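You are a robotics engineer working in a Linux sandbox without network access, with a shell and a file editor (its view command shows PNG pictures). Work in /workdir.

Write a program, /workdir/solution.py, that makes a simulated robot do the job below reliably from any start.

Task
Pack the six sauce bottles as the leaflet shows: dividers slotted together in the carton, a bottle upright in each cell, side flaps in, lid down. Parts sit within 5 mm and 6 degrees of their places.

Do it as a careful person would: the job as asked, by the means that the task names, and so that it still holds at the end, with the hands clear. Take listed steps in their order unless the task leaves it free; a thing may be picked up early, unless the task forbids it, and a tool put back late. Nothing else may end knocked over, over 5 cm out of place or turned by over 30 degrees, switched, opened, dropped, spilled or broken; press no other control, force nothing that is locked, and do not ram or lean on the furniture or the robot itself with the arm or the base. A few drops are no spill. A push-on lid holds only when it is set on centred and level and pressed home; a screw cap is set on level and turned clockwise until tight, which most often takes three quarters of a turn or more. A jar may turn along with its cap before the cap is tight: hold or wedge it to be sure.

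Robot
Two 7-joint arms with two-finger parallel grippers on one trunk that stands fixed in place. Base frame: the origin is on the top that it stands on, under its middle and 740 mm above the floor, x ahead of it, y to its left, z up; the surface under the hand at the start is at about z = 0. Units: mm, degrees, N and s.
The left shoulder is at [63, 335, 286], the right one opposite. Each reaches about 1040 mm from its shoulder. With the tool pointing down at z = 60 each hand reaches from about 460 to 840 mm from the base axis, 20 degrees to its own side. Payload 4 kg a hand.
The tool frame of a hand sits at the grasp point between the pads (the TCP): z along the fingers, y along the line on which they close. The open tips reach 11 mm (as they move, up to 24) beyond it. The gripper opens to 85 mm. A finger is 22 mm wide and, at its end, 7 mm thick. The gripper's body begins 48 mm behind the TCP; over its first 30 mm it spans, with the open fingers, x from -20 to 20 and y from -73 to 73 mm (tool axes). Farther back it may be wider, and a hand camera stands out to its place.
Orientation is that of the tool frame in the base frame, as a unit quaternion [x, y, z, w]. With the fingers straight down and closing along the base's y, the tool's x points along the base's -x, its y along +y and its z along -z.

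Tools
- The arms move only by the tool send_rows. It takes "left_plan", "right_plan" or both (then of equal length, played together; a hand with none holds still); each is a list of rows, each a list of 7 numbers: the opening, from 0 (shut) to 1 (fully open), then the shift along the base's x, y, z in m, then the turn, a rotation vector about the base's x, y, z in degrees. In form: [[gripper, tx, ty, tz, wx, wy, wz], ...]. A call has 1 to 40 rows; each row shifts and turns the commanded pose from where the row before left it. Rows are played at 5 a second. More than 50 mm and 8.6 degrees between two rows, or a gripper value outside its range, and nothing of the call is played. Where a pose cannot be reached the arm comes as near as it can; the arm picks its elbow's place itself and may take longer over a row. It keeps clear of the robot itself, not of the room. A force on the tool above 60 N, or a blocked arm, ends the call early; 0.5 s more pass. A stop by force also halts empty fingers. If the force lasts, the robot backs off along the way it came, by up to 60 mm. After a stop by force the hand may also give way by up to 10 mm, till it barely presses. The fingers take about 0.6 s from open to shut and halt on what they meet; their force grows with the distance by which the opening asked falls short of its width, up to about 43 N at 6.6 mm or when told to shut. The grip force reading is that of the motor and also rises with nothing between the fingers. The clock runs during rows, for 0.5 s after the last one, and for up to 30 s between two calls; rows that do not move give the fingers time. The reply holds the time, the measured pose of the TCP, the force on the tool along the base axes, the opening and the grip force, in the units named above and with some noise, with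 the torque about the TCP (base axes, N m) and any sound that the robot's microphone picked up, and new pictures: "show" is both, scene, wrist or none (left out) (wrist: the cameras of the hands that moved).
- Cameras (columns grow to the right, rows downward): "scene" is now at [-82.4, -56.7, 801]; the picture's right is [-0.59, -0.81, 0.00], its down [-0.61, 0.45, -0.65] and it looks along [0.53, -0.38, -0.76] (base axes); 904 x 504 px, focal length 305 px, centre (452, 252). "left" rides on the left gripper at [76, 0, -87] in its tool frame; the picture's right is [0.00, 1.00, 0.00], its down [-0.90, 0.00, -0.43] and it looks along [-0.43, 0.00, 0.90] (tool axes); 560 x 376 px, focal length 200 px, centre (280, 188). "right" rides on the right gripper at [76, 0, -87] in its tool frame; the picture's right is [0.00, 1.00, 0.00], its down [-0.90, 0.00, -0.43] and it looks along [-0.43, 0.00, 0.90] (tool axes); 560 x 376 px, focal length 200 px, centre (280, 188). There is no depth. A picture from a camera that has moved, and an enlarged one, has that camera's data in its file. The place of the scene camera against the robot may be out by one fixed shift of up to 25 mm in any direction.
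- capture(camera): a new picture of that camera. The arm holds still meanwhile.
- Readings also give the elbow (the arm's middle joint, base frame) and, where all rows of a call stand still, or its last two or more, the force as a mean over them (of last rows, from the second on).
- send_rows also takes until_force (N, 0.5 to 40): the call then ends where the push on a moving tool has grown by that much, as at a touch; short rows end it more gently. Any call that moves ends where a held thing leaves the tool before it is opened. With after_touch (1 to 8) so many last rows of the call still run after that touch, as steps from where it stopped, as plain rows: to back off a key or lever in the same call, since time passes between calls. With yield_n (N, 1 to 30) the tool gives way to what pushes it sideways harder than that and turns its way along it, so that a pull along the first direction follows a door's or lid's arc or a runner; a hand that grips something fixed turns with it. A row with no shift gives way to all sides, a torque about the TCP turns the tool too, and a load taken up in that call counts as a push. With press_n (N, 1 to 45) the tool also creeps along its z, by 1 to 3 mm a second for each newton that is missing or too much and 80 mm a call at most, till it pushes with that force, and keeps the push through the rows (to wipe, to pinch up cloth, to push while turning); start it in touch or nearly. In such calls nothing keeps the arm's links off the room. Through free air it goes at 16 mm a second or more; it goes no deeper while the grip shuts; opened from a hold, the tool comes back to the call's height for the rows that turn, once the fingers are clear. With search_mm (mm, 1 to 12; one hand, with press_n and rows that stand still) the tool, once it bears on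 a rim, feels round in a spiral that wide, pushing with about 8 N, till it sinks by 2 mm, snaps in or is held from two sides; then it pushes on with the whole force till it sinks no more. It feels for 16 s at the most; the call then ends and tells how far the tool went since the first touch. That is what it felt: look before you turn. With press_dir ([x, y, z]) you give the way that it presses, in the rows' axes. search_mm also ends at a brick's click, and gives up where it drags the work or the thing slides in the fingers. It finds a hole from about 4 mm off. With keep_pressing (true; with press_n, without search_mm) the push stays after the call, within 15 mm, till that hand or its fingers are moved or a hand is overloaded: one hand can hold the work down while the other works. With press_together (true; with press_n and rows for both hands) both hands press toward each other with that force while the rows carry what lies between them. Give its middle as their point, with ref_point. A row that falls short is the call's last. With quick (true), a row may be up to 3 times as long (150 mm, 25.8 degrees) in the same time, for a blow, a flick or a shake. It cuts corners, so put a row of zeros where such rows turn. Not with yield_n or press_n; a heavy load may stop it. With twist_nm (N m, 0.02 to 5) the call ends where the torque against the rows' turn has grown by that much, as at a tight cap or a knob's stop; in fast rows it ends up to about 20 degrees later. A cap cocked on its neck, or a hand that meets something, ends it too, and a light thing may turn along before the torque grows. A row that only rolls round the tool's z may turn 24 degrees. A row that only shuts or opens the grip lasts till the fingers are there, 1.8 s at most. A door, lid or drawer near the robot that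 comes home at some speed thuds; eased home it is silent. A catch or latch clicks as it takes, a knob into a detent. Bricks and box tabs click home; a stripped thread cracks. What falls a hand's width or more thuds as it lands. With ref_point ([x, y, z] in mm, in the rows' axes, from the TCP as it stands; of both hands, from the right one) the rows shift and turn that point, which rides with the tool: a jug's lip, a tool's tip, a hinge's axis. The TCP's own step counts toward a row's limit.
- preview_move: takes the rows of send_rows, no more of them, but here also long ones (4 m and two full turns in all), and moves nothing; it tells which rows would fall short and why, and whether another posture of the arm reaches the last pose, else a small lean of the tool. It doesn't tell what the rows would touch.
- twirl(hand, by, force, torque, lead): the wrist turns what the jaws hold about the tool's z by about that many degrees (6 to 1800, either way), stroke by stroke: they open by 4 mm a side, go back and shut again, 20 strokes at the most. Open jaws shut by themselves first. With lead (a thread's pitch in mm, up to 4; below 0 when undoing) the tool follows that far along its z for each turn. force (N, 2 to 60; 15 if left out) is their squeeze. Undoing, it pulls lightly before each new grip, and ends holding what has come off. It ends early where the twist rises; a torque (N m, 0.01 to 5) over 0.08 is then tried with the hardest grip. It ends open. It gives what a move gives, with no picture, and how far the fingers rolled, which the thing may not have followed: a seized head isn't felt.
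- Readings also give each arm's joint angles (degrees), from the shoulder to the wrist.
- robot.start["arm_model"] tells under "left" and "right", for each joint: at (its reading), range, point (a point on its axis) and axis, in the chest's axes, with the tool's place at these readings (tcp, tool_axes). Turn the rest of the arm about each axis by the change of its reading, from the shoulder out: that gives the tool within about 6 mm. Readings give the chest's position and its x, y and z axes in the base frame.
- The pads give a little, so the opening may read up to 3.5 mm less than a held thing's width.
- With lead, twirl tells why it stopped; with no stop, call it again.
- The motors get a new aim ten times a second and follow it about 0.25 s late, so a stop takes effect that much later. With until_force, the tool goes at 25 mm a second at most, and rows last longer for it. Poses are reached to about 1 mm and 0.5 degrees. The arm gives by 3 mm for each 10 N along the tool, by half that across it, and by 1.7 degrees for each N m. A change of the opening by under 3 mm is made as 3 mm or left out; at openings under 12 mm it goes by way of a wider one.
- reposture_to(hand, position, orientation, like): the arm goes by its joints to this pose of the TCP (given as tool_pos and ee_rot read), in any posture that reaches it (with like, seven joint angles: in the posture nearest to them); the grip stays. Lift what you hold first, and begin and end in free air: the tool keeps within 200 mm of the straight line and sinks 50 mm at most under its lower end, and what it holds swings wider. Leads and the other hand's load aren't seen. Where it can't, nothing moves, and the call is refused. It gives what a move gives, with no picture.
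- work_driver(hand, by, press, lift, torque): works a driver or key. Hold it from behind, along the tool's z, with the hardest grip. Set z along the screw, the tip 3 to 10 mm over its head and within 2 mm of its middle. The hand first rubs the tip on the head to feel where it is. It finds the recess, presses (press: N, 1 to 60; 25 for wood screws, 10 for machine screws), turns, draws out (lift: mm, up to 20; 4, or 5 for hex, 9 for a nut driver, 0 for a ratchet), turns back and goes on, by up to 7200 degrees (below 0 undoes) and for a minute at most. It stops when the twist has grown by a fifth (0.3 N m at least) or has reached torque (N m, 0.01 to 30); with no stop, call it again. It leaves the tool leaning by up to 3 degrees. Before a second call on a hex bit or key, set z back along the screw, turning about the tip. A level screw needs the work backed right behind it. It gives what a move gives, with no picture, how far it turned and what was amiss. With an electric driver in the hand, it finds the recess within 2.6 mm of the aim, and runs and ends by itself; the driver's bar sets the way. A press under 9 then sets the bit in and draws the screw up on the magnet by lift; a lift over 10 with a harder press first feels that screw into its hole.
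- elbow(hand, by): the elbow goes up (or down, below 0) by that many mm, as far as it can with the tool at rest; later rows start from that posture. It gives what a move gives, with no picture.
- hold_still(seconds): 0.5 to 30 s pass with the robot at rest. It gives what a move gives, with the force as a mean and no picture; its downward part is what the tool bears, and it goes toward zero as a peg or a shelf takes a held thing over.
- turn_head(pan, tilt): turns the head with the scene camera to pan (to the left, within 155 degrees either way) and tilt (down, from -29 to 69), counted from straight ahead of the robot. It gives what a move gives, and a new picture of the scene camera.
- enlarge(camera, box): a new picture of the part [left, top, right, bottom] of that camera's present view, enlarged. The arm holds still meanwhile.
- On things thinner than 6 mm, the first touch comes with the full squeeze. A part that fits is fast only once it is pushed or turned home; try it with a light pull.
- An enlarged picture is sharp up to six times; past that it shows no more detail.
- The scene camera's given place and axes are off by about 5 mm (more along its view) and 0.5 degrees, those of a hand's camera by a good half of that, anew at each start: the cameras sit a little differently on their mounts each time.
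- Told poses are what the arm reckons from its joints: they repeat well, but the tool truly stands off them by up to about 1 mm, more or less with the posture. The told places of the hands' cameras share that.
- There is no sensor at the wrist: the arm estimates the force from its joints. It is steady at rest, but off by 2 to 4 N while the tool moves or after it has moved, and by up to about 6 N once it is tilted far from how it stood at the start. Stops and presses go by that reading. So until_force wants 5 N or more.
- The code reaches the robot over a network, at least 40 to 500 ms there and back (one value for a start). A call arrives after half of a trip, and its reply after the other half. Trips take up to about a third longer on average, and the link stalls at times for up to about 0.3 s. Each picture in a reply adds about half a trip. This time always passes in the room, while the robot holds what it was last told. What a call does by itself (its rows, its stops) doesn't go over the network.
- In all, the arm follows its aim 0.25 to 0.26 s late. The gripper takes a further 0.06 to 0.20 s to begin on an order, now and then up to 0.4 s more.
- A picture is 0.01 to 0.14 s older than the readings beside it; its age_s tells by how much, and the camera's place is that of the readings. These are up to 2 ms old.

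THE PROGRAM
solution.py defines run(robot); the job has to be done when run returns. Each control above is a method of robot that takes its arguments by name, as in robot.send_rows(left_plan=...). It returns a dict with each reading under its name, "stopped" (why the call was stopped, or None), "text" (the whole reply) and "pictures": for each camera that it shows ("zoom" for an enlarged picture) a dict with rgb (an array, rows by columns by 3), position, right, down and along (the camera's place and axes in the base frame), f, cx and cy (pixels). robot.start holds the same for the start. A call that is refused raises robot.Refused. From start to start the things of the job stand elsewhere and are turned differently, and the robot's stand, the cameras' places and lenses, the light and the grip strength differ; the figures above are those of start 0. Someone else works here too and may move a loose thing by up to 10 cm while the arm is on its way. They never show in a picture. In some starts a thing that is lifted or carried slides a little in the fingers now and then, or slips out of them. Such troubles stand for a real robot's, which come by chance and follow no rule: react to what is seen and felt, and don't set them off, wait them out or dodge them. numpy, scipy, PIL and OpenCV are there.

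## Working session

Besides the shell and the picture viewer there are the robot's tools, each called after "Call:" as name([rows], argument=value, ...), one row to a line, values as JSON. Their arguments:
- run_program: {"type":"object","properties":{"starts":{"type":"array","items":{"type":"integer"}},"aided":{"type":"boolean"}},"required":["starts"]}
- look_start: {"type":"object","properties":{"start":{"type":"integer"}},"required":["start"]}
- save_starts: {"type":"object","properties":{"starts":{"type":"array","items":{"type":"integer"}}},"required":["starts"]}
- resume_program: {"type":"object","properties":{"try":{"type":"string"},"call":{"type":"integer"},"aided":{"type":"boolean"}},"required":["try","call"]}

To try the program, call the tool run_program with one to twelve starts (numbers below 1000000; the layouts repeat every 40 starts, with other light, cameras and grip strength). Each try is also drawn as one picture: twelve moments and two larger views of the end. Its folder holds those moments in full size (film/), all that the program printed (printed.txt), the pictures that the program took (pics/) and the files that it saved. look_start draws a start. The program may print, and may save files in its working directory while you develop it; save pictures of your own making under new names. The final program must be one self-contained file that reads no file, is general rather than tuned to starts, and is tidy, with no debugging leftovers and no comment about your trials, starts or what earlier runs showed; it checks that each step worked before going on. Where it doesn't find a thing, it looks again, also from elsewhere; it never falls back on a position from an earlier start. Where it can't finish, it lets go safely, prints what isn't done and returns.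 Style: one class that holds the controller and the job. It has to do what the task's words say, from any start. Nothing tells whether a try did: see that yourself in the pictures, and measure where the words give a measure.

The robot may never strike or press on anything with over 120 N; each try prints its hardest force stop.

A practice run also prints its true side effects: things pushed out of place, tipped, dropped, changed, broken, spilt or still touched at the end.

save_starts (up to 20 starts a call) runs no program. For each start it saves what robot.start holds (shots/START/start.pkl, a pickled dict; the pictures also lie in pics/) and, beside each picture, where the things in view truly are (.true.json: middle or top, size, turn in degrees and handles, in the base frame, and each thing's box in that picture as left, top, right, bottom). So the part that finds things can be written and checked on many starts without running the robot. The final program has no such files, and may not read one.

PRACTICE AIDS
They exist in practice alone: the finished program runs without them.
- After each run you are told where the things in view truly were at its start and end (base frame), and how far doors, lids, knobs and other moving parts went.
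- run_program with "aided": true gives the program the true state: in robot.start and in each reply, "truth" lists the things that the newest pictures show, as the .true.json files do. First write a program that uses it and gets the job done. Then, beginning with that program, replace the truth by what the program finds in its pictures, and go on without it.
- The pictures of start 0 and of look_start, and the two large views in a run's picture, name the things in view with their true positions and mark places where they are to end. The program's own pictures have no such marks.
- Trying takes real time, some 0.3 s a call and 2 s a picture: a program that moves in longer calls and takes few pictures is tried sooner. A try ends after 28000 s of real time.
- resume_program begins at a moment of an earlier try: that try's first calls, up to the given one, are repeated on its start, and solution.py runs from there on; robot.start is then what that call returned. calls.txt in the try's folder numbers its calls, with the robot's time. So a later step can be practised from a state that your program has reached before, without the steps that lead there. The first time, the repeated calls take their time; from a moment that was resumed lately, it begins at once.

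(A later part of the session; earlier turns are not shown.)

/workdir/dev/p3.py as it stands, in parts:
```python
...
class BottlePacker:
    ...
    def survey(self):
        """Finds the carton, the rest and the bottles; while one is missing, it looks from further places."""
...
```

Call:
run_program(starts=[436,437,438,439,450,456,458,459,462,465,466,471])

```text
start 436: the program ran to its end; ended at 841 s after 379 calls; force stops 0; side effects: none; picture: runs/046_start436/film.png
truly, at the start (base frame, mm): bottle carton middle [252.0, -474.0, 57.0], turned 86.0 degrees; long divider middle [291.0, -828.0, 50.0], turned 165.0 degrees; short divider middle [303.0, -784.0, 50.0], turned 165.0 degrees; short divider middle [315.0, -741.0, 50.0], turned 165.0 degrees; sauce bottle middle [376.0, -607.0, 52.0], turned -114.0 degrees; sauce bottle middle [355.0, -145.0, 52.0], turned -80.0 degrees; sauce bottle middle [353.0, -289.0, 52.0], turned 49.0 degrees; sauce bottle middle [444.0, -406.0, 52.0], turned 63.0 degrees; sauce bottle middle [155.0, -265.0, 52.0], turned -15.0 degrees; sauce bottle middle [418.0, -505.0, 52.0], turned -20.0 degrees; leaflet middle [52.0, -645.0, 133.0], turned 83.0 degrees; bottle carton lid middle [172.0, -468.0, 169.0], turned to 112.0 degrees (shut 0.0, open 170.0); bottle carton first side flap middle [245.0, -571.0, 132.0], turned to 118.0 degrees (shut 0.0, open 170.0); divider rest middle [303.0, -784.0, 12.0], turned 75.0 degrees; bottle carton second side flap middle [258.0, -377.0, 132.0], turned to 118.0 degrees (shut 0.0, open 170.0); orange t-shirt middle [240.0, 86.0, 28.0], its own corners (two of the hem, then the upper outer ends) [[303.0, 68.0, 2.0], [274.0, 155.0, 2.0], [244.0, 182.0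, 1.0], [284.0, 4.0, 1.0]], the middle of its top edge [140.0, 107.0, 2.0], 20% lying open
truly, at the end (base frame, mm): bottle carton middle [260.0, -474.0, 57.0], turned 85.0 degrees; sauce bottle middle [226.0, -529.0, 55.0], turned -119.0 degrees; sauce bottle middle [289.0, -476.0, 55.0], turned -115.0 degrees; sauce bottle middle [293.0, -419.0, 55.0], turned -31.0 degrees; sauce bottle middle [284.0, -534.0, 55.0], turned -47.0 degrees; sauce bottle middle [236.0, -417.0, 55.0], turned -145.0 degrees; bottle carton lid middle [260.0, -474.0, 116.0], turned to 0.0 degrees (shut 0.0, open 170.0); bottle carton second side flap middle [265.0, -410.0, 112.0], turned to 0.5 degrees (shut 0.0, open 170.0)
truly, parts that move: bottle carton lid turns from 0 (shut) to 170 (open) degrees: 112 at the start, -0 to 134.5 on the way, 0 at the end; bottle carton first side flap turns from 0 (shut) to 170 (open) degrees: 118 at the start, 0 to 119.1 on the way, 0.5 at the end; bottle carton second side flap turns from 0 (shut) to 170 (open) degrees: 118 at the start, 0.5 to 119.1 on the way, 0.5 at the end
The bottles are packed, the side flaps are in and the lid is down.

start 437: the program ran to its end; ended at 1578 s after 506 calls; force stops 0; side effects: none; picture: runs/046_start437/film.png
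truly, at the start (base frame, mm): bottle carton middle [348.0, -581.0, 57.0], turned -178.0 degrees; long divider middle [374.0, -786.0, 50.0], turned -159.0 degrees; short divider middle [358.0, -744.0, 50.0], turned -159.0 degrees; short divider middle [343.0, -702.0, 50.0], turned -159.0 degrees; sauce bottle middle [500.0, -535.0, 52.0], turned -93.0 degrees; sauce bottle middle [300.0, -330.0, 52.0], turned 56.0 degrees; sauce bottle middle [154.0, -237.0, 52.0], turned 54.0 degrees; sauce bottle middle [194.0, -71.0, 52.0], turned -69.0 degrees; sauce bottle middle [462.0, -388.0, 52.0], turned -74.0 degrees; sauce bottle middle [365.0, -145.0, 52.0], turned -55.0 degrees; bottle carton second side flap middle [250.0, -584.0, 132.0], turned to 118.0 degrees (shut 0.0, open 170.0); bottle carton lid middle [350.0, -661.0, 169.0], turned to 112.0 degrees (shut 0.0, open 170.0); leaflet middle [74.0, -638.0, 133.0], turned 97.0 degrees; bottle carton first side flap middle [445.0, -578.0, 132.0], turned to 118.0 degrees (shut 0.0, open 170.0); divider rest middle [358.0, -744.0, 12.0], turned 111.0 degrees; orange t-shirt middle [290.0, 136.0, 28.0], its own corners (two of the hem, then the upper outer ends) [[353.0, 118.0, 2.0], [324.0, 205.0, 2.0], [294.0, 232.0, 1.0], [334.0, 54.0, 1.0]], the middle of its top edge [190.0, 157.0, 2.0], 20% lying open
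truly, at the end (base frame, mm): bottle carton middle [361.0, -545.0, 57.0], turned -177.0 degrees; long divider middle [361.0, -545.0, 45.0], turned -177.0 degrees; short divider middle [345.0, -723.0, 53.0], turned -159.0 degrees; sauce bottle middle [500.0, -535.0, 52.0], turned -93.0 degrees; sauce bottle middle [300.0, -330.0, 52.0], turned 56.0 degrees; sauce bottle middle [154.0, -237.0, 52.0], turned 54.0 degrees; sauce bottle middle [194.0, -71.0, 52.0], turned -69.0 degrees; sauce bottle middle [462.0, -388.0, 52.0], turned -74.0 degrees; sauce bottle middle [365.0, -145.0, 52.0], turned -55.0 degrees; bottle carton lid middle [366.0, -625.0, 169.0], turned to 112.7 degrees (shut 0.0, open 170.0); bottle carton first side flap middle [458.0, -539.0, 132.0], turned to 118.1 degrees (shut 0.0, open 170.0); bottle carton second side flap middle [264.0, -551.0, 132.0], turned to 118.1 degrees (shut 0.0, open 170.0)
truly, parts that move: bottle carton second side flap turns from 0 (shut) to 170 (open) degrees: 118 at the start, 118 to 118.1 on the way, 118.1 at the end; bottle carton lid turns from 0 (shut) to 170 (open) degrees: 112 at the start, 112 to 112.7 on the way, 112.7 at the end; bottle carton first side flap turns from 0 (shut) to 170 (open) degrees: 118 at the start, 118 to 118.1 on the way, 118.1 at the end
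Setback: a divider does not go down to the carton's floor
Setback: the fingers missed a part
Setback: the next divider is nowhere to be seen
Setback: the next divider is nowhere to be seen
Setback: the fingers missed a part
Setback: the fingers missed a part
Setback: the fingers missed a part
Not done: divider 2, divider 3, bottle 1, bottle 2, bottle 3, bottle 4, bottle 5, bottle 6, centring the bottles, working the lid's crease, first side flap, second side flap, lid

start 438: the program ran to its end; ended at 860 s after 378 calls; force stops 0; side effects: none; picture: runs/046_start438/film.png
truly, at the start (base frame, mm): bottle carton middle [277.0, -315.0, 57.0], turned -94.0 degrees; long divider middle [274.0, -575.0, 50.0], turned 167.0 degrees; short divider middle [284.0, -531.0, 50.0], turned 167.0 degrees; short divider middle [295.0, -487.0, 50.0], turned 167.0 degrees; sauce bottle middle [395.0, -454.0, 52.0], turned 160.0 degrees; sauce bottle middle [441.0, -358.0, 52.0], turned 15.0 degrees; sauce bottle middle [348.0, 16.0, 52.0], turned 24.0 degrees; sauce bottle middle [405.0, -82.0, 52.0], turned 20.0 degrees; sauce bottle middle [134.0, -255.0, 52.0], turned 124.0 degrees; sauce bottle middle [299.0, -118.0, 52.0], turned -131.0 degrees; bottle carton second side flap middle [270.0, -412.0, 132.0], turned to 118.0 degrees (shut 0.0, open 170.0); bottle carton lid middle [357.0, -321.0, 169.0], turned to 112.0 degrees (shut 0.0, open 170.0); bottle carton first side flap middle [284.0, -218.0, 132.0], turned to 118.0 degrees (shut 0.0, open 170.0); divider rest middle [284.0, -531.0, 12.0], turned 77.0 degrees; leaflet middle [71.0, -651.0, 133.0], turned 89.0 degrees
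truly, at the end (base frame, mm): bottle carton middle [262.0, -291.0, 57.0], turned -90.0 degrees; short divider middle [262.0, -262.0, 45.0], turned 0.0 degrees; short divider middle [261.0, -319.0, 45.0], turned 0.0 degrees; sauce bottle middle [232.0, -290.0, 55.0], turned -125.0 degrees; sauce bottle middle [234.0, -350.0, 55.0], turned 135.0 degrees; sauce bottle middle [291.0, -347.0, 55.0], turned -172.0 degrees; sauce bottle middle [291.0, -234.0, 55.0], turned -40.0 degrees; sauce bottle middle [291.0, -291.0, 55.0], turned -11.0 degrees; bottle carton second side flap middle [261.0, -356.0, 112.0], turned to 0.5 degrees (shut 0.0, open 170.0); bottle carton lid middle [262.0, -291.0, 116.0], turned to 0.0 degrees (shut 0.0, open 170.0)
truly, parts that move: bottle carton second side flap turns from 0 (shut) to 170 (open) degrees: 118 at the start, 0.5 to 126.9 on the way, 0.5 at the end; bottle carton lid turns from 0 (shut) to 170 (open) degrees: 112 at the start, -0 to 135.1 on the way, 0 at the end; bottle carton first side flap turns from 0 (shut) to 170 (open) degrees: 118 at the start, 0.5 to 118.5 on the way, 0.5 at the end
The bottles are packed, the side flaps are in and the lid is down.

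start 439: the program ran to its end; ended at 881 s after 377 calls; force stops 0; side effects: none; picture: runs/046_start439/film.png
truly, at the start (base frame, mm): bottle carton middle [449.0, -488.0, 57.0], turned 3.0 degrees; long divider middle [450.0, -717.0, 50.0], turned -174.0 degrees; short divider middle [446.0, -672.0, 50.0], turned -174.0 degrees; short divider middle [441.0, -627.0, 50.0], turned -174.0 degrees; sauce bottle middle [511.0, -280.0, 52.0], turned 163.0 degrees; sauce bottle middle [271.0, -265.0, 52.0], turned -116.0 degrees; sauce bottle middle [396.0, -333.0, 52.0], turned -28.0 degrees; sauce bottle middle [170.0, -301.0, 52.0], turned -143.0 degrees; sauce bottle middle [490.0, -367.0, 52.0], turned -122.0 degrees; sauce bottle middle [482.0, -178.0, 52.0], turned 169.0 degrees; bottle carton lid middle [446.0, -408.0, 169.0], turned to 112.0 degrees (shut 0.0, open 170.0); bottle carton first side flap middle [352.0, -492.0, 132.0], turned to 118.0 degrees (shut 0.0, open 170.0); bottle carton second side flap middle [547.0, -483.0, 132.0], turned to 118.0 degrees (shut 0.0, open 170.0); divider rest middle [446.0, -672.0, 12.0], turned 96.0 degrees; leaflet middle [87.0, -653.0, 133.0], turned 107.0 degrees
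truly, at the end (base frame, mm): bottle carton middle [453.0, -497.0, 57.0], turned 2.0 degrees; long divider middle [453.0, -497.0, 45.0], turned -178.0 degrees; short divider middle [482.0, -496.0, 45.0], turned 92.0 degrees; sauce bottle middle [509.0, -468.0, 55.0], turned -89.0 degrees; sauce bottle middle [396.0, -527.0, 55.0], turned -159.0 degrees; sauce bottle middle [455.0, -527.0, 55.0], turned -176.0 degrees; sauce bottle middle [513.0, -524.0, 55.0], turned 15.0 degrees; sauce bottle middle [394.0, -471.0, 55.0], turned 7.0 degrees; bottle carton lid middle [453.0, -497.0, 116.0], turned to 0.0 degrees (shut 0.0, open 170.0); bottle carton first side flap middle [388.0, -500.0, 112.0], turned to 0.5 degrees (shut 0.0, open 170.0); bottle carton second side flap middle [517.0, -495.0, 112.0], turned to 0.5 degrees (shut 0.0, open 170.0)
truly, parts that move: bottle carton lid turns from 0 (shut) to 170 (open) degrees: 112 at the start, -0 to 134.2 on the way, 0 at the end; bottle carton first side flap turns from 0 (shut) to 170 (open) degrees: 118 at the start, 0.5 to 118.9 on the way, 0.5 at the end; bottle carton second side flap turns from 0 (shut) to 170 (open) degrees: 118 at the start, 0.5 to 119 on the way, 0.5 at the end
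The bottles are packed, the side flaps are in and the lid is down.

start 450: the program ran to its end; ended at 840 s after 385 calls; force stops 0; side effects: none; picture: runs/046_start450/film.png
truly, at the start (base frame, mm): bottle carton middle [257.0, -418.0, 57.0], turned -99.0 degrees; long divider middle [367.0, -649.0, 50.0], turned -173.0 degrees; short divider middle [362.0, -605.0, 50.0], turned -173.0 degrees; short divider middle [357.0, -560.0, 50.0], turned -173.0 degrees; sauce bottle middle [542.0, -394.0, 52.0], turned 114.0 degrees; sauce bottle middle [505.0, -289.0, 52.0], turned 145.0 degrees; sauce bottle middle [468.0, -482.0, 52.0], turned -8.0 degrees; sauce bottle middle [425.0, -94.0, 52.0], turned 45.0 degrees; sauce bottle middle [174.0, -241.0, 52.0], turned -25.0 degrees; sauce bottle middle [427.0, -237.0, 52.0], turned 93.0 degrees; bottle carton lid middle [336.0, -430.0, 169.0], turned to 112.0 degrees (shut 0.0, open 170.0); bottle carton second side flap middle [242.0, -514.0, 132.0], turned to 118.0 degrees (shut 0.0, open 170.0); divider rest middle [362.0, -605.0, 12.0], turned 97.0 degrees; bottle carton first side flap middle [272.0, -322.0, 132.0], turned to 118.0 degrees (shut 0.0, open 170.0); orange t-shirt middle [340.0, 186.0, 28.0], its own corners (two of the hem, then the upper outer ends) [[403.0, 168.0, 2.0], [374.0, 255.0, 2.0], [344.0, 282.0, 1.0], [384.0, 104.0, 1.0]], the middle of its top edge [240.0, 207.0, 2.0], 20% lying open
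truly, at the end (base frame, mm): bottle carton middle [262.0, -397.0, 57.0], turned -101.0 degrees; short divider middle [256.0, -424.0, 45.0], turned 169.0 degrees; sauce bottle middle [279.0, -459.0, 55.0], turned 57.0 degrees; sauce bottle middle [301.0, -346.0, 55.0], turned 88.0 degrees; sauce bottle middle [235.0, -392.0, 55.0], turned -139.0 degrees; sauce bottle middle [222.0, -448.0, 55.0], turned -42.0 degrees; sauce bottle middle [292.0, -401.0, 55.0], turned -114.0 degrees; bottle carton lid middle [262.0, -397.0, 116.0], turned to 0.0 degrees (shut 0.0, open 170.0); bottle carton first side flap middle [275.0, -334.0, 112.0], turned to 0.5 degrees (shut 0.0, open 170.0)
truly, parts that move: bottle carton lid turns from 0 (shut) to 170 (open) degrees: 112 at the start, -0 to 135.1 on the way, 0 at the end; bottle carton second side flap turns from 0 (shut) to 170 (open) degrees: 118 at the start, 0.5 to 118.6 on the way, 0.5 at the end; bottle carton first side flap turns from 0 (shut) to 170 (open) degrees: 118 at the start, 0.1 to 133.5 on the way, 0.5 at the end
The bottles are packed, the side flaps are in and the lid is down.

start 456: the program ran to its end; ended at 900 s after 377 calls; force stops 0; side effects: none; picture: runs/046_start456/film.png
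truly, at the start (base frame, mm): bottle carton middle [447.0, -572.0, 57.0], turned -110.0 degrees; long divider middle [473.0, -808.0, 50.0], turned 179.0 degrees; short divider middle [474.0, -763.0, 50.0], turned 179.0 degrees; short divider middle [474.0, -718.0, 50.0], turned 179.0 degrees; sauce bottle middle [339.0, -407.0, 52.0], turned 151.0 degrees; sauce bottle middle [388.0, -211.0, 52.0], turned -66.0 degrees; sauce bottle middle [536.0, -352.0, 52.0], turned 126.0 degrees; sauce bottle middle [297.0, -291.0, 52.0], turned 145.0 degrees; sauce bottle middle [166.0, -327.0, 52.0], turned -167.0 degrees; sauce bottle middle [431.0, -396.0, 52.0], turned 157.0 degrees; leaflet middle [94.0, -674.0, 133.0], turned 99.0 degrees; bottle carton second side flap middle [414.0, -663.0, 132.0], turned to 118.0 degrees (shut 0.0, open 170.0); bottle carton lid middle [523.0, -599.0, 169.0], turned to 112.0 degrees (shut 0.0, open 170.0); orange t-shirt middle [340.0, 86.0, 28.0], its own corners (two of the hem, then the upper outer ends) [[403.0, 68.0, 2.0], [374.0, 155.0, 2.0], [344.0, 182.0, 1.0], [384.0, 4.0, 1.0]], the middle of its top edge [240.0, 107.0, 2.0], 20% lying open; bottle carton first side flap middle [480.0, -480.0, 132.0], turned to 118.0 degrees (shut 0.0, open 170.0); divider rest middle [474.0, -763.0, 12.0], turned 89.0 degrees
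truly, at the end (base frame, mm): bottle carton middle [442.0, -535.0, 57.0], turned -111.0 degrees; sauce bottle middle [395.0, -577.0, 55.0], turned 85.0 degrees; sauce bottle middle [414.0, -526.0, 55.0], turned -102.0 degrees; sauce bottle middle [446.0, -599.0, 55.0], turned 121.0 degrees; sauce bottle middle [437.0, -470.0, 55.0], turned 170.0 degrees; sauce bottle middle [492.0, -490.0, 55.0], turned -104.0 degrees; bottle carton first side flap middle [465.0, -474.0, 112.0], turned to 0.5 degrees (shut 0.0, open 170.0); bottle carton lid middle [442.0, -535.0, 116.0], turned to 0.0 degrees (shut 0.0, open 170.0)
truly, parts that move: bottle carton second side flap turns from 0 (shut) to 170 (open) degrees: 118 at the start, 0.3 to 119.1 on the way, 0.5 at the end; bottle carton lid turns from 0 (shut) to 170 (open) degrees: 112 at the start, -0 to 134.7 on the way, 0 at the end; bottle carton first side flap turns from 0 (shut) to 170 (open) degrees: 118 at the start, 0.5 to 119.1 on the way, 0.5 at the end
The bottles are packed, the side flaps are in and the lid is down.

start 458: the program ran to its end; ended at 964 s after 426 calls; force stops 0; side effects: none; picture: runs/046_start458/film.png
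truly, at the start (base frame, mm): bottle carton middle [282.0, -130.0, 57.0], turned 73.0 degrees; long divider middle [270.0, -392.0, 50.0], turned -155.0 degrees; short divider middle [251.0, -351.0, 50.0], turned -155.0 degrees; short divider middle [232.0, -311.0, 50.0], turned -155.0 degrees; sauce bottle middle [74.0, 217.0, 52.0], turned -5.0 degrees; sauce bottle middle [339.0, 138.0, 52.0], turned -119.0 degrees; sauce bottle middle [204.0, 286.0, 52.0], turned -53.0 degrees; sauce bottle middle [245.0, 24.0, 52.0], turned -61.0 degrees; sauce bottle middle [135.0, -49.0, 52.0], turned -86.0 degrees; sauce bottle middle [192.0, 143.0, 52.0], turned -35.0 degrees; bottle carton first side flap middle [253.0, -223.0, 132.0], turned to 118.0 degrees (shut 0.0, open 170.0); bottle carton second side flap middle [311.0, -37.0, 132.0], turned to 118.0 degrees (shut 0.0, open 170.0); bottle carton lid middle [206.0, -106.0, 169.0], turned to 112.0 degrees (shut 0.0, open 170.0); divider rest middle [251.0, -351.0, 12.0], turned 115.0 degrees
truly, at the end (base frame, mm): bottle carton middle [290.0, -134.0, 57.0], turned 73.0 degrees; long divider middle [289.0, -134.0, 45.0], turned 73.0 degrees; short divider middle [281.0, -161.0, 45.0], turned 163.0 degrees; short divider middle [298.0, -106.0, 45.0], turned 163.0 degrees; sauce bottle middle [317.0, -143.0, 55.0], turned -152.0 degrees; sauce bottle middle [280.0, -69.0, 55.0], turned -71.0 degrees; sauce bottle middle [299.0, -198.0, 55.0], turned -78.0 degrees; sauce bottle middle [261.0, -124.0, 55.0], turned 138.0 degrees; sauce bottle middle [334.0, -87.0, 55.0], turned -7.0 degrees
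truly, parts that move: bottle carton first side flap turns from 0 (shut) to 170 (open) degrees: 118 at the start, 0.5 to 119 on the way, 0.5 at the end; bottle carton second side flap turns from 0 (shut) to 170 (open) degrees: 118 at the start, 0.5 to 119.1 on the way, 0.5 at the end; bottle carton lid turns from 0 (shut) to 170 (open) degrees: 112 at the start, -0 to 134.1 on the way, 0 at the end
Setback: a part slipped out of the fingers
The bottles are packed, the side flaps are in and the lid is down.

start 459: the program ran to its end; ended at 931 s after 383 calls; force stops 0; side effects: none; picture: runs/046_start459/film.png
truly, at the start (base frame, mm): bottle carton middle [205.0, -195.0, 57.0], turned -72.0 degrees; long divider middle [254.0, -454.0, 50.0], turned -153.0 degrees; short divider middle [233.0, -414.0, 50.0], turned -153.0 degrees; short divider middle [213.0, -374.0, 50.0], turned -153.0 degrees; sauce bottle middle [274.0, 67.0, 52.0], turned 124.0 degrees; sauce bottle middle [409.0, 5.0, 52.0], turned 150.0 degrees; sauce bottle middle [80.0, 182.0, 52.0], turned -112.0 degrees; sauce bottle middle [286.0, 168.0, 52.0], turned 111.0 degrees; sauce bottle middle [372.0, -186.0, 52.0], turned -10.0 degrees; sauce bottle middle [158.0, 37.0, 52.0], turned -120.0 degrees; bottle carton lid middle [281.0, -171.0, 169.0], turned to 112.0 degrees (shut 0.0, open 170.0); bottle carton second side flap middle [235.0, -288.0, 132.0], turned to 118.0 degrees (shut 0.0, open 170.0); divider rest middle [233.0, -414.0, 12.0], turned 117.0 degrees; bottle carton first side flap middle [176.0, -103.0, 132.0], turned to 118.0 degrees (shut 0.0, open 170.0)
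truly, at the end (base frame, mm): bottle carton middle [192.0, -181.0, 57.0], turned -71.0 degrees; sauce bottle middle [186.0, -246.0, 55.0], turned -71.0 degrees; sauce bottle middle [220.0, -171.0, 55.0], turned 174.0 degrees
truly, parts that move: bottle carton lid turns from 0 (shut) to 170 (open) degrees: 112 at the start, -0 to 138.5 on the way, 0 at the end; bottle carton second side flap turns from 0 (shut) to 170 (open) degrees: 118 at the start, 0.5 to 121.6 on the way, 0.5 at the end; bottle carton first side flap turns from 0 (shut) to 170 (open) degrees: 118 at the start, -0 to 122 on the way, 0.5 at the end
The bottles are packed, the side flaps are in and the lid is down.

start 462: the program ran to its end; ended at 2140 s after 685 calls; force stops 0; side effects: none; picture: runs/046_start462/film.png
truly, at the start (base frame, mm): bottle carton middle [424.0, -504.0, 57.0], turned -149.0 degrees; long divider middle [343.0, -738.0, 50.0], turned 157.0 degrees; short divider middle [361.0, -697.0, 50.0], turned 157.0 degrees; short divider middle [378.0, -655.0, 50.0], turned 157.0 degrees; sauce bottle middle [380.0, -314.0, 52.0], turned 77.0 degrees; sauce bottle middle [483.0, -82.0, 52.0], turned -92.0 degrees; sauce bottle middle [493.0, -277.0, 52.0], turned -111.0 degrees; sauce bottle middle [416.0, -202.0, 52.0], turned -88.0 degrees; sauce bottle middle [260.0, -233.0, 52.0], turned -110.0 degrees; sauce bottle middle [175.0, -62.0, 52.0], turned -34.0 degrees; bottle carton second side flap middle [341.0, -554.0, 132.0], turned to 118.0 degrees (shut 0.0, open 170.0); bottle carton lid middle [465.0, -572.0, 169.0], turned to 112.0 degrees (shut 0.0, open 170.0); bottle carton first side flap middle [508.0, -453.0, 132.0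], turned to 118.0 degrees (shut 0.0, open 170.0); divider rest middle [361.0, -697.0, 12.0], turned 67.0 degrees; leaflet middle [89.0, -683.0, 133.0], turned 73.0 degrees
truly, at the end (base frame, mm): bottle carton middle [405.0, -491.0, 57.0], turned -152.0 degrees; long divider middle [405.0, -491.0, 45.0], turned -152.0 degrees; short divider middle [430.0, -477.0, 45.0], turned -62.0 degrees; short divider middle [362.0, -709.0, 26.0], turned 158.0 degrees; sauce bottle middle [380.0, -314.0, 52.0], turned 77.0 degrees; sauce bottle middle [483.0, -82.0, 52.0], turned -92.0 degrees; sauce bottle middle [493.0, -277.0, 52.0], turned -111.0 degrees; sauce bottle middle [416.0, -202.0, 52.0], turned -88.0 degrees; sauce bottle middle [260.0, -233.0, 52.0], turned -110.0 degrees; sauce bottle middle [175.0, -62.0, 52.0], turned -34.0 degrees; bottle carton lid middle [443.0, -562.0, 169.0], turned to 112.7 degrees (shut 0.0, open 170.0); bottle carton first side flap middle [491.0, -445.0, 132.0], turned to 118.1 degrees (shut 0.0, open 170.0); bottle carton second side flap middle [319.0, -538.0, 132.0], turned to 118.1 degrees (shut 0.0, open 170.0)
truly, parts that move: bottle carton second side flap turns from 0 (shut) to 170 (open) degrees: 118 at the start, 118 to 118.1 on the way, 118.1 at the end; bottle carton lid turns from 0 (shut) to 170 (open) degrees: 112 at the start, 112 to 112.7 on the way, 112.7 at the end; bottle carton first side flap turns from 0 (shut) to 170 (open) degrees: 118 at the start, 118 to 118.1 on the way, 118.1 at the end
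Setback: a divider does not go down to the carton's floor
Setback: the next divider is nowhere to be seen
Setback: the next divider is nowhere to be seen
Setback: the next divider is nowhere to be seen
Setback: the next divider is nowhere to be seen
Setback: the next divider is nowhere to be seen
Setback: the next divider is nowhere to be seen
Not done: divider 3, bottle 1, bottle 2, bottle 3, bottle 4, bottle 5, bottle 6, centring the bottles, working the lid's crease, first side flap, second side flap, lid

start 465: the program ran to its end; ended at 872 s after 379 calls; force stops 0; side effects: none; picture: runs/046_start465/film.png
truly, at the start (base frame, mm): bottle carton middle [267.0, -539.0, 57.0], turned -163.0 degrees; long divider middle [266.0, -780.0, 50.0], turned 179.0 degrees; short divider middle [267.0, -735.0, 50.0], turned 179.0 degrees; short divider middle [267.0, -690.0, 50.0], turned 179.0 degrees; sauce bottle middle [379.0, -301.0, 52.0], turned -132.0 degrees; sauce bottle middle [314.0, -106.0, 52.0], turned -119.0 degrees; sauce bottle middle [327.0, -209.0, 52.0], turned -77.0 degrees; sauce bottle middle [169.0, -309.0, 52.0], turned 172.0 degrees; sauce bottle middle [166.0, -232.0, 52.0], turned -130.0 degrees; sauce bottle middle [194.0, -74.0, 52.0], turned 163.0 degrees; bottle carton second side flap middle [173.0, -567.0, 132.0], turned to 118.0 degrees (shut 0.0, open 170.0); leaflet middle [-31.0, -655.0, 133.0], turned 108.0 degrees; bottle carton lid middle [290.0, -615.0, 169.0], turned to 112.0 degrees (shut 0.0, open 170.0); divider rest middle [267.0, -735.0, 12.0], turned 89.0 degrees; bottle carton first side flap middle [360.0, -511.0, 132.0], turned to 118.0 degrees (shut 0.0, open 170.0)
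truly, at the end (base frame, mm): bottle carton middle [275.0, -515.0, 57.0], turned -163.0 degrees; sauce bottle middle [230.0, -560.0, 55.0], turned -161.0 degrees; sauce bottle middle [210.0, -504.0, 55.0], turned 119.0 degrees; bottle carton lid middle [275.0, -515.0, 116.0], turned to 0.0 degrees (shut 0.0, open 170.0)
truly, parts that move: bottle carton second side flap turns from 0 (shut) to 170 (open) degrees: 118 at the start, -0 to 119.3 on the way, 0.5 at the end; bottle carton lid turns from 0 (shut) to 170 (open) degrees: 112 at the start, -0 to 134.6 on the way, 0 at the end; bottle carton first side flap turns from 0 (shut) to 170 (open) degrees: 118 at the start, 0.1 to 119.3 on the way, 0.5 at the end
The bottles are packed, the side flaps are in and the lid is down.

start 466: the program ran to its end; ended at 982 s after 410 calls; force stops 0; side effects: none; picture: runs/046_start466/film.png
truly, at the start (base frame, mm): bottle carton middle [209.0, -50.0, 57.0], turned 99.0 degrees; long divider middle [227.0, -292.0, 50.0], turned 151.0 degrees; short divider middle [249.0, -253.0, 50.0], turned 151.0 degrees; short divider middle [270.0, -214.0, 50.0], turned 151.0 degrees; sauce bottle middle [224.0, 150.0, 52.0], turned -101.0 degrees; sauce bottle middle [180.0, 279.0, 52.0], turned -73.0 degrees; sauce bottle middle [93.0, 55.0, 52.0], turned 13.0 degrees; sauce bottle middle [304.0, 192.0, 52.0], turned 175.0 degrees; sauce bottle middle [75.0, -75.0, 52.0], turned 18.0 degrees; sauce bottle middle [-51.0, 125.0, 52.0], turned 27.0 degrees; bottle carton first side flap middle [224.0, -146.0, 132.0], turned to 118.0 degrees (shut 0.0, open 170.0); bottle carton lid middle [130.0, -62.0, 169.0], turned to 112.0 degrees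 (shut 0.0, open 170.0); bottle carton second side flap middle [194.0, 46.0, 132.0], turned to 118.0 degrees (shut 0.0, open 170.0); divider rest middle [249.0, -253.0, 12.0], turned 61.0 degrees
truly, at the end (base frame, mm): bottle carton middle [252.0, -48.0, 57.0], turned 100.0 degrees
truly, parts that move: bottle carton first side flap turns from 0 (shut) to 170 (open) degrees: 118 at the start, 0.5 to 119.1 on the way, 0.5 at the end; bottle carton lid turns from 0 (shut) to 170 (open) degrees: 112 at the start, -0 to 134.7 on the way, 0 at the end; bottle carton second side flap turns from 0 (shut) to 170 (open) degrees: 118 at the start, 0.5 to 119.1 on the way, 0.5 at the end
The bottles are packed, the side flaps are in and the lid is down.

start 471: the program ran to its end; ended at 876 s after 382 calls; force stops 0; side effects: none; picture: runs/046_start471/film.png
truly, at the start (base frame, mm): bottle carton middle [301.0, -514.0, 57.0], turned -180.0 degrees; long divider middle [318.0, -715.0, 50.0], turned 164.0 degrees; short divider middle [330.0, -672.0, 50.0], turned 164.0 degrees; short divider middle [342.0, -629.0, 50.0], turned 164.0 degrees; sauce bottle middle [371.0, -99.0, 52.0], turned 98.0 degrees; sauce bottle middle [463.0, -301.0, 52.0], turned 64.0 degrees; sauce bottle middle [193.0, -136.0, 52.0], turned 79.0 degrees; sauce bottle middle [384.0, -307.0, 52.0], turned 49.0 degrees; sauce bottle middle [184.0, -318.0, 52.0], turned -18.0 degrees; sauce bottle middle [281.0, -232.0, 52.0], turned -50.0 degrees; bottle carton lid middle [302.0, -594.0, 169.0], turned to 112.0 degrees (shut 0.0, open 170.0); bottle carton second side flap middle [204.0, -515.0, 132.0], turned to 118.0 degrees (shut 0.0, open 170.0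); leaflet middle [36.0, -628.0, 133.0], turned 97.0 degrees; bottle carton first side flap middle [399.0, -514.0, 132.0], turned to 118.0 degrees (shut 0.0, open 170.0); divider rest middle [330.0, -672.0, 12.0], turned 74.0 degrees
truly, at the end (base frame, mm): bottle carton middle [308.0, -469.0, 57.0], turned -179.0 degrees; sauce bottle middle [252.0, -500.0, 55.0], turned 3.0 degrees; sauce bottle middle [366.0, -498.0, 55.0], turned 77.0 degrees; sauce bottle middle [248.0, -442.0, 55.0], turned 19.0 degrees; sauce bottle middle [307.0, -440.0, 55.0], turned -124.0 degrees; bottle carton first side flap middle [372.0, -468.0, 112.0], turned to 0.5 degrees (shut 0.0, open 170.0); bottle carton lid middle [308.0, -469.0, 116.0], turned to 0.0 degrees (shut 0.0, open 170.0); bottle carton second side flap middle [243.0, -471.0, 112.0], turned to 0.5 degrees (shut 0.0, open 170.0)
truly, parts that move: bottle carton lid turns from 0 (shut) to 170 (open) degrees: 112 at the start, -0 to 134.9 on the way, 0 at the end; bottle carton second side flap turns from 0 (shut) to 170 (open) degrees: 118 at the start, 0.5 to 118.8 on the way, 0.5 at the end; bottle carton first side flap turns from 0 (shut) to 170 (open) degrees: 118 at the start, 0.5 to 118.8 on the way, 0.5 at the end
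The bottles are packed, the side flaps are in and the lid is down.
```

```bash
cd /workdir/runs; cp ../dev/p3.py ../dev/p3_v046.py; for s in 046_start437 046_start462; do echo $s $(awk '$4=="capture"{n++; if(n>12&&n<42)printf "%d=%s:%d ",n,$1,$2}' $s/calls.txt); done
cat > ../dev/mont.py <<'E'
import sys,glob,cv2,numpy as np
tiles=[]
for a in sys.argv[1:]:
    run,idx=a.split(':')
    fs=sorted(glob.glob(f'/workdir/runs/{run}/pics/*_right.png'),key=lambda f:int(f.split('/')[-1].split('_')[0]))
    for i in map(int,idx.split(',')):
        im=cv2.imread(fs[i])[40:340,120:440]; im=(255*(im/np.percentile(im,99.5)).clip(0,1)**.7).astype(np.uint8); cv2.putText(im,f'{run[-3:]} {i}',(4,16),0,.6,(255,255,0),2); tiles.append(im)
while len(tiles)%4: tiles.append(tiles[0]*0)
cv2.imwrite('/workdir/dev/o.png',np.vstack([np.hstack(tiles[i:i+4]) for i in range(0,len(tiles),4)]))
E
python ../dev/mont.py 046_start437:20,21,22,23,24,25,26,27 046_start462:27,28,29,30,31,32,33,34
```

```text
046_start437 13=45:139 14=47:142 15=50:148 16=58:201 17=61:207 18=64:212 19=66:215 20=74:234 21=76:237 22=79:243 23=103:281 24=105:284 25=108:290 26=132:328 27=134:330 28=137:337 29=169:404 30=172:408 31=175:413 32=178:417 33=181:421 34=184:426 35=187:448 36=190:457 37=193:466 38=196:503 39=199:509 40=202:513 41=204:516
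046_start462 13=40:123 14=48:135 15=50:137 16=53:142 17=61:188 18=64:192 19=67:196 20=69:199 21=77:213 22=79:215 23=82:221 24=89:239 25=92:243 26=95:246 27=97:248 28=105:264 29=107:266 30=110:272 31=134:300 32=136:302 33=139:309 34=163:336 35=165:338 36=168:344 37=200:393 38=203:397 39=206:400 40=209:404 41=212:407
```

View /workdir/dev/o.png

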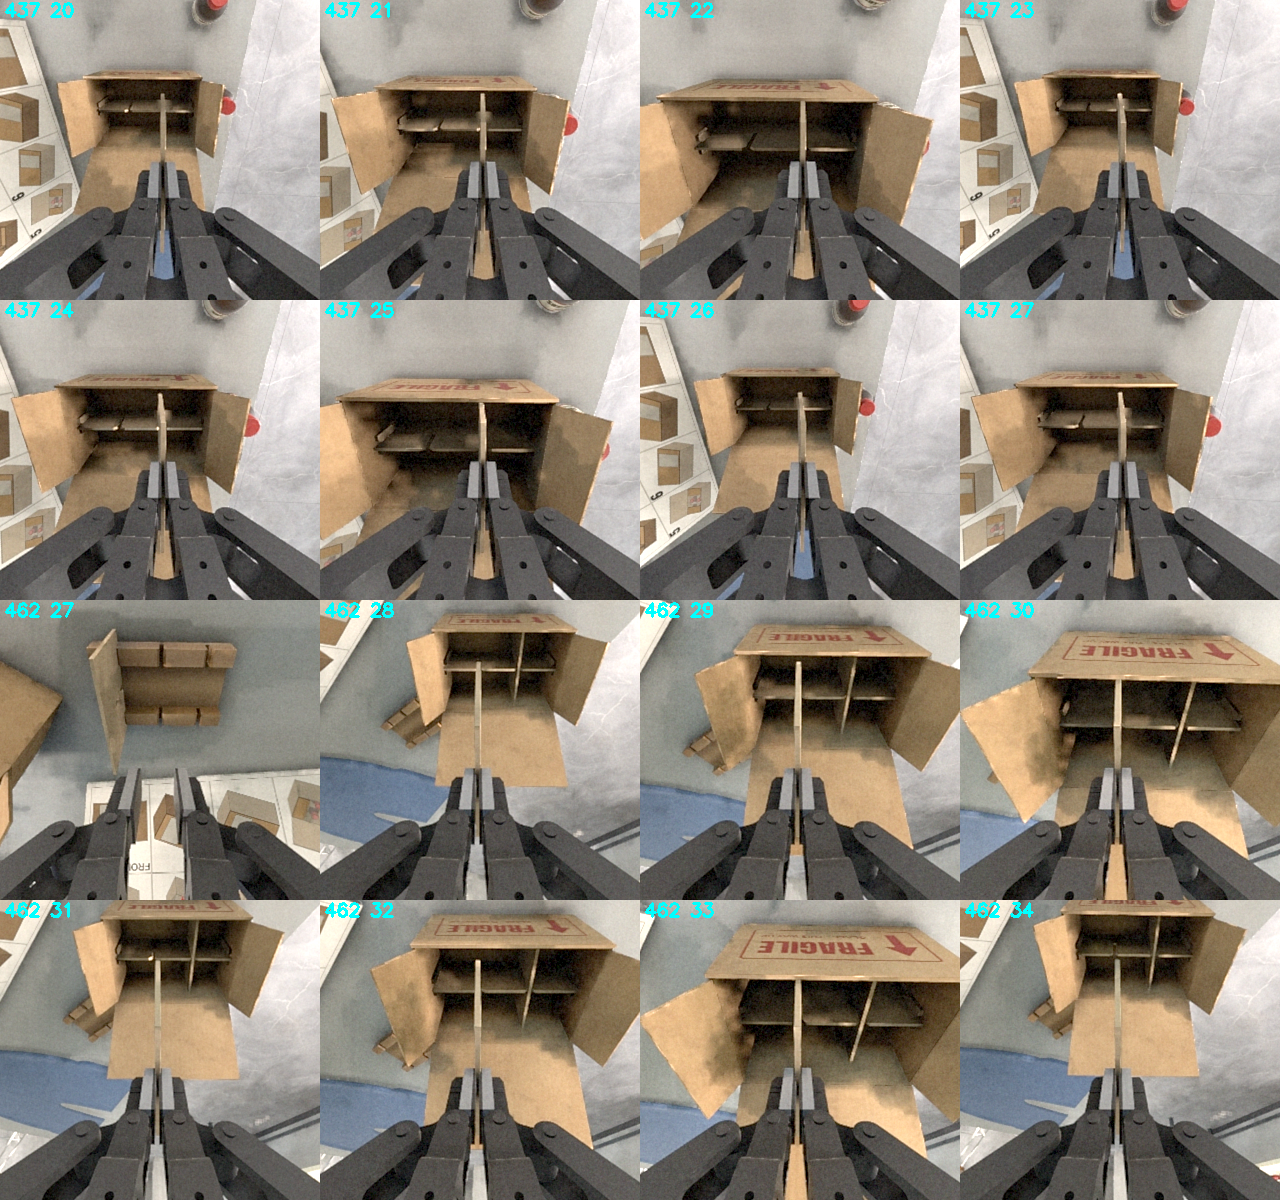

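```bash
cd /workdir/dev; cat p3.py aid3.py > ../solution.py; cat >> ../solution.py <<'E'

def RESUME(a):
    class Stop(Exception): pass
    def stop(*x): raise Stop
    a.pack_bottle=stop; run=a.run; survey=a.survey
    def once():
        survey()
        if a.setbacks: raise Stop
    def go():
        try: run()
        except Stop: pass
    a.run=go; a.survey=once
E
```

```text
(no output)
```

Call:
run_program(starts=[437,462], aided=true)

```text
start 437: the program ran to its end; ended at 316 s after 115 calls; force stops 0; side effects: none; picture: runs/047_start437/film.png
truly, at the start (base frame, mm): bottle carton middle [348.0, -581.0, 57.0], turned -178.0 degrees; long divider middle [374.0, -786.0, 50.0], turned -159.0 degrees; short divider middle [358.0, -744.0, 50.0], turned -159.0 degrees; short divider middle [343.0, -702.0, 50.0], turned -159.0 degrees; sauce bottle middle [500.0, -535.0, 52.0], turned -93.0 degrees; sauce bottle middle [300.0, -330.0, 52.0], turned 56.0 degrees; sauce bottle middle [154.0, -237.0, 52.0], turned 54.0 degrees; sauce bottle middle [194.0, -71.0, 52.0], turned -69.0 degrees; sauce bottle middle [462.0, -388.0, 52.0], turned -74.0 degrees; sauce bottle middle [365.0, -145.0, 52.0], turned -55.0 degrees; bottle carton second side flap middle [250.0, -584.0, 132.0], turned to 118.0 degrees (shut 0.0, open 170.0); bottle carton lid middle [350.0, -661.0, 169.0], turned to 112.0 degrees (shut 0.0, open 170.0); leaflet middle [74.0, -638.0, 133.0], turned 97.0 degrees; bottle carton first side flap middle [445.0, -578.0, 132.0], turned to 118.0 degrees (shut 0.0, open 170.0); divider rest middle [358.0, -744.0, 12.0], turned 111.0 degrees; orange t-shirt middle [290.0, 136.0, 28.0], its own corners (two of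 the hem, then the upper outer ends) [[353.0, 118.0, 2.0], [324.0, 205.0, 2.0], [294.0, 232.0, 1.0], [334.0, 54.0, 1.0]], the middle of its top edge [190.0, 157.0, 2.0], 20% lying open
truly, at the end (base frame, mm): bottle carton middle [367.0, -547.0, 57.0], turned 176.0 degrees; long divider middle [368.0, -547.0, 45.0], turned 176.0 degrees; short divider middle [396.0, -550.0, 45.0], turned 86.0 degrees; short divider middle [339.0, -544.0, 45.0], turned 86.0 degrees; sauce bottle middle [500.0, -535.0, 52.0], turned -93.0 degrees; sauce bottle middle [300.0, -330.0, 52.0], turned 56.0 degrees; sauce bottle middle [154.0, -237.0, 52.0], turned 54.0 degrees; sauce bottle middle [194.0, -71.0, 52.0], turned -69.0 degrees; sauce bottle middle [462.0, -388.0, 52.0], turned -74.0 degrees; sauce bottle middle [365.0, -145.0, 52.0], turned -55.0 degrees; bottle carton lid middle [361.0, -627.0, 169.0], turned to 112.3 degrees (shut 0.0, open 170.0); bottle carton second side flap middle [270.0, -540.0, 132.0], turned to 118.0 degrees (shut 0.0, open 170.0); bottle carton first side flap middle [464.0, -554.0, 132.0], turned to 118.0 degrees (shut 0.0, open 170.0); leaflet middle [74.0, -638.0, 133.0], turned 97.0 degrees; divider rest middle [359.0, -745.0, 12.0], turned 111.0 degrees
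truly, parts that move: bottle carton second side flap turns from 0 (shut) to 170 (open) degrees: 118 at the start, 118 to 118 on the way, 118 at the end; bottle carton lid turns from 0 (shut) to 170 (open) degrees: 112 at the start, 112 to 112.3 on the way, 112.3 at the end; bottle carton first side flap turns from 0 (shut) to 170 (open) degrees: 118 at the start, 118 to 118 on the way, 118 at the end

start 462: the program ran to its end; ended at 281 s after 114 calls; force stops 0; side effects: none; picture: runs/047_start462/film.png
truly, at the start (base frame, mm): bottle carton middle [424.0, -504.0, 57.0], turned -149.0 degrees; long divider middle [343.0, -738.0, 50.0], turned 157.0 degrees; short divider middle [361.0, -697.0, 50.0], turned 157.0 degrees; short divider middle [378.0, -655.0, 50.0], turned 157.0 degrees; sauce bottle middle [380.0, -314.0, 52.0], turned 77.0 degrees; sauce bottle middle [483.0, -82.0, 52.0], turned -92.0 degrees; sauce bottle middle [493.0, -277.0, 52.0], turned -111.0 degrees; sauce bottle middle [416.0, -202.0, 52.0], turned -88.0 degrees; sauce bottle middle [260.0, -233.0, 52.0], turned -110.0 degrees; sauce bottle middle [175.0, -62.0, 52.0], turned -34.0 degrees; bottle carton second side flap middle [341.0, -554.0, 132.0], turned to 118.0 degrees (shut 0.0, open 170.0); bottle carton lid middle [465.0, -572.0, 169.0], turned to 112.0 degrees (shut 0.0, open 170.0); bottle carton first side flap middle [508.0, -453.0, 132.0], turned to 118.0 degrees (shut 0.0, open 170.0); divider rest middle [361.0, -697.0, 12.0], turned 67.0 degrees; leaflet middle [89.0, -683.0, 133.0], turned 73.0 degrees
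truly, at the end (base frame, mm): bottle carton middle [435.0, -485.0, 57.0], turned -150.0 degrees; long divider middle [434.0, -485.0, 45.0], turned -150.0 degrees; short divider middle [458.0, -470.0, 45.0], turned -60.0 degrees; short divider middle [409.0, -499.0, 45.0], turned -59.0 degrees; sauce bottle middle [380.0, -314.0, 52.0], turned 77.0 degrees; sauce bottle middle [483.0, -82.0, 52.0], turned -92.0 degrees; sauce bottle middle [493.0, -277.0, 52.0], turned -111.0 degrees; sauce bottle middle [416.0, -202.0, 52.0], turned -88.0 degrees; sauce bottle middle [260.0, -233.0, 52.0], turned -110.0 degrees; sauce bottle middle [175.0, -62.0, 52.0], turned -34.0 degrees; bottle carton lid middle [475.0, -554.0, 169.0], turned to 112.2 degrees (shut 0.0, open 170.0); bottle carton second side flap middle [351.0, -534.0, 132.0], turned to 118.0 degrees (shut 0.0, open 170.0); bottle carton first side flap middle [519.0, -435.0, 132.0], turned to 118.0 degrees (shut 0.0, open 170.0); divider rest middle [361.0, -696.0, 12.0], turned 67.0 degrees; leaflet middle [89.0, -683.0, 133.0], turned 73.0 degrees
truly, parts that move: bottle carton second side flap turns from 0 (shut) to 170 (open) degrees: 118 at the start, 118 to 118 on the way, 118 at the end; bottle carton lid turns from 0 (shut) to 170 (open) degrees: 112 at the start, 112 to 112.2 on the way, 112.2 at the end; bottle carton first side flap turns from 0 (shut) to 170 (open) degrees: 118 at the start, 118 to 118 on the way, 118 at the end
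```

```bash
cd /workdir/dev; cp p3.py ../solution.py; for s in 437 462; do echo == $s; grep -v "search\|SURVEY" ../runs/047_start$s/log.txt | cut -c1-130 | awk '/feel/{n++; if(n>2)next} !/feel/{n=0} 1' | head -30; done
```

```text
== 437
37 p11 124.8 TAKE [ 374.5 -786.6] w 3 room 30 tilt 0
47 p13 142.2 hover 6.4 inhand [-0.9  0.2 -0.3] tilt 0
52 p14 155.1 feel 3.3 [-0.1  0.8] inhand [-0.6  0.  -3.3] tilt 0
52 p14 155.1 shift [18.  31.2] cpu 33
66 p18 215.0 TAKE [ 358.8 -745.2] w 3 room 26 tilt 0
76 p20 237.3 hover 7.7 inhand [ 0.8 -0.3 -3.1] tilt 4
94 p25 272.9 TAKE [ 342.8 -703.3] w 3 room 7 tilt 8
104 p27 292.5 hover 7.4 inhand [-1.8  0.  -6. ] tilt 6
107 p28 298.8 see_carton change [ 0.9  1.5 -6.  -0.1  2.3  1.1] err [ 0.5  0.2  0.4 -0.1  5.4  0.8] 0.92
109 p28 304.5 feel 41.0 [0.1 0.4] inhand [ 0.8 -0.9 -2.8] tilt 1
111 p28 307.5 feel 39.5 [-0.   0.1] inhand [ 1.3 -0.2 -2.7] tilt 1
115 p28 316.1 END rt 397 cpu 73
== 462
40 p12 122.6 TAKE [ 343.1 -737.6] w 3 room 30 tilt 0
50 p14 137.4 hover 6.8 inhand [ 0.1 -0.3 -0.3] tilt 0
55 p15 148.6 shift [10.  17.3] cpu 43
69 p19 197.4 TAKE [ 360.7 -695.9] w 3 room 28 tilt 0
79 p21 214.0 hover 7.6 inhand [ 1.4  0.1 -1.6] tilt 2
97 p26 247.0 TAKE [ 378.9 -654.8] w 3 room 6 tilt -16
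107 p28 264.8 hover 5.3 inhand [-0.1  0.4  0.1] tilt 0
114 p29 280.5 END rt 367 cpu 83
```

```bash
cd /workdir; ls; ls runs | tail -30; cmp solution.py dev/p3.py && echo same; wc -l dev/p3.py
```

```text
dev
pics
runs
shots
solution.py
start0
042_start422
042_start423
043_start418
044_start418
045_start424
045_start425
045_start426
045_start427
045_start428
045_start429
045_start430
045_start431
045_start432
045_start433
045_start434
045_start435
046_start436
046_start437
046_start438
046_start439
046_start450
046_start456
046_start458
046_start459
046_start462
046_start465
046_start466
046_start471
047_start437
047_start462
same
1235 dev/p3.py
```

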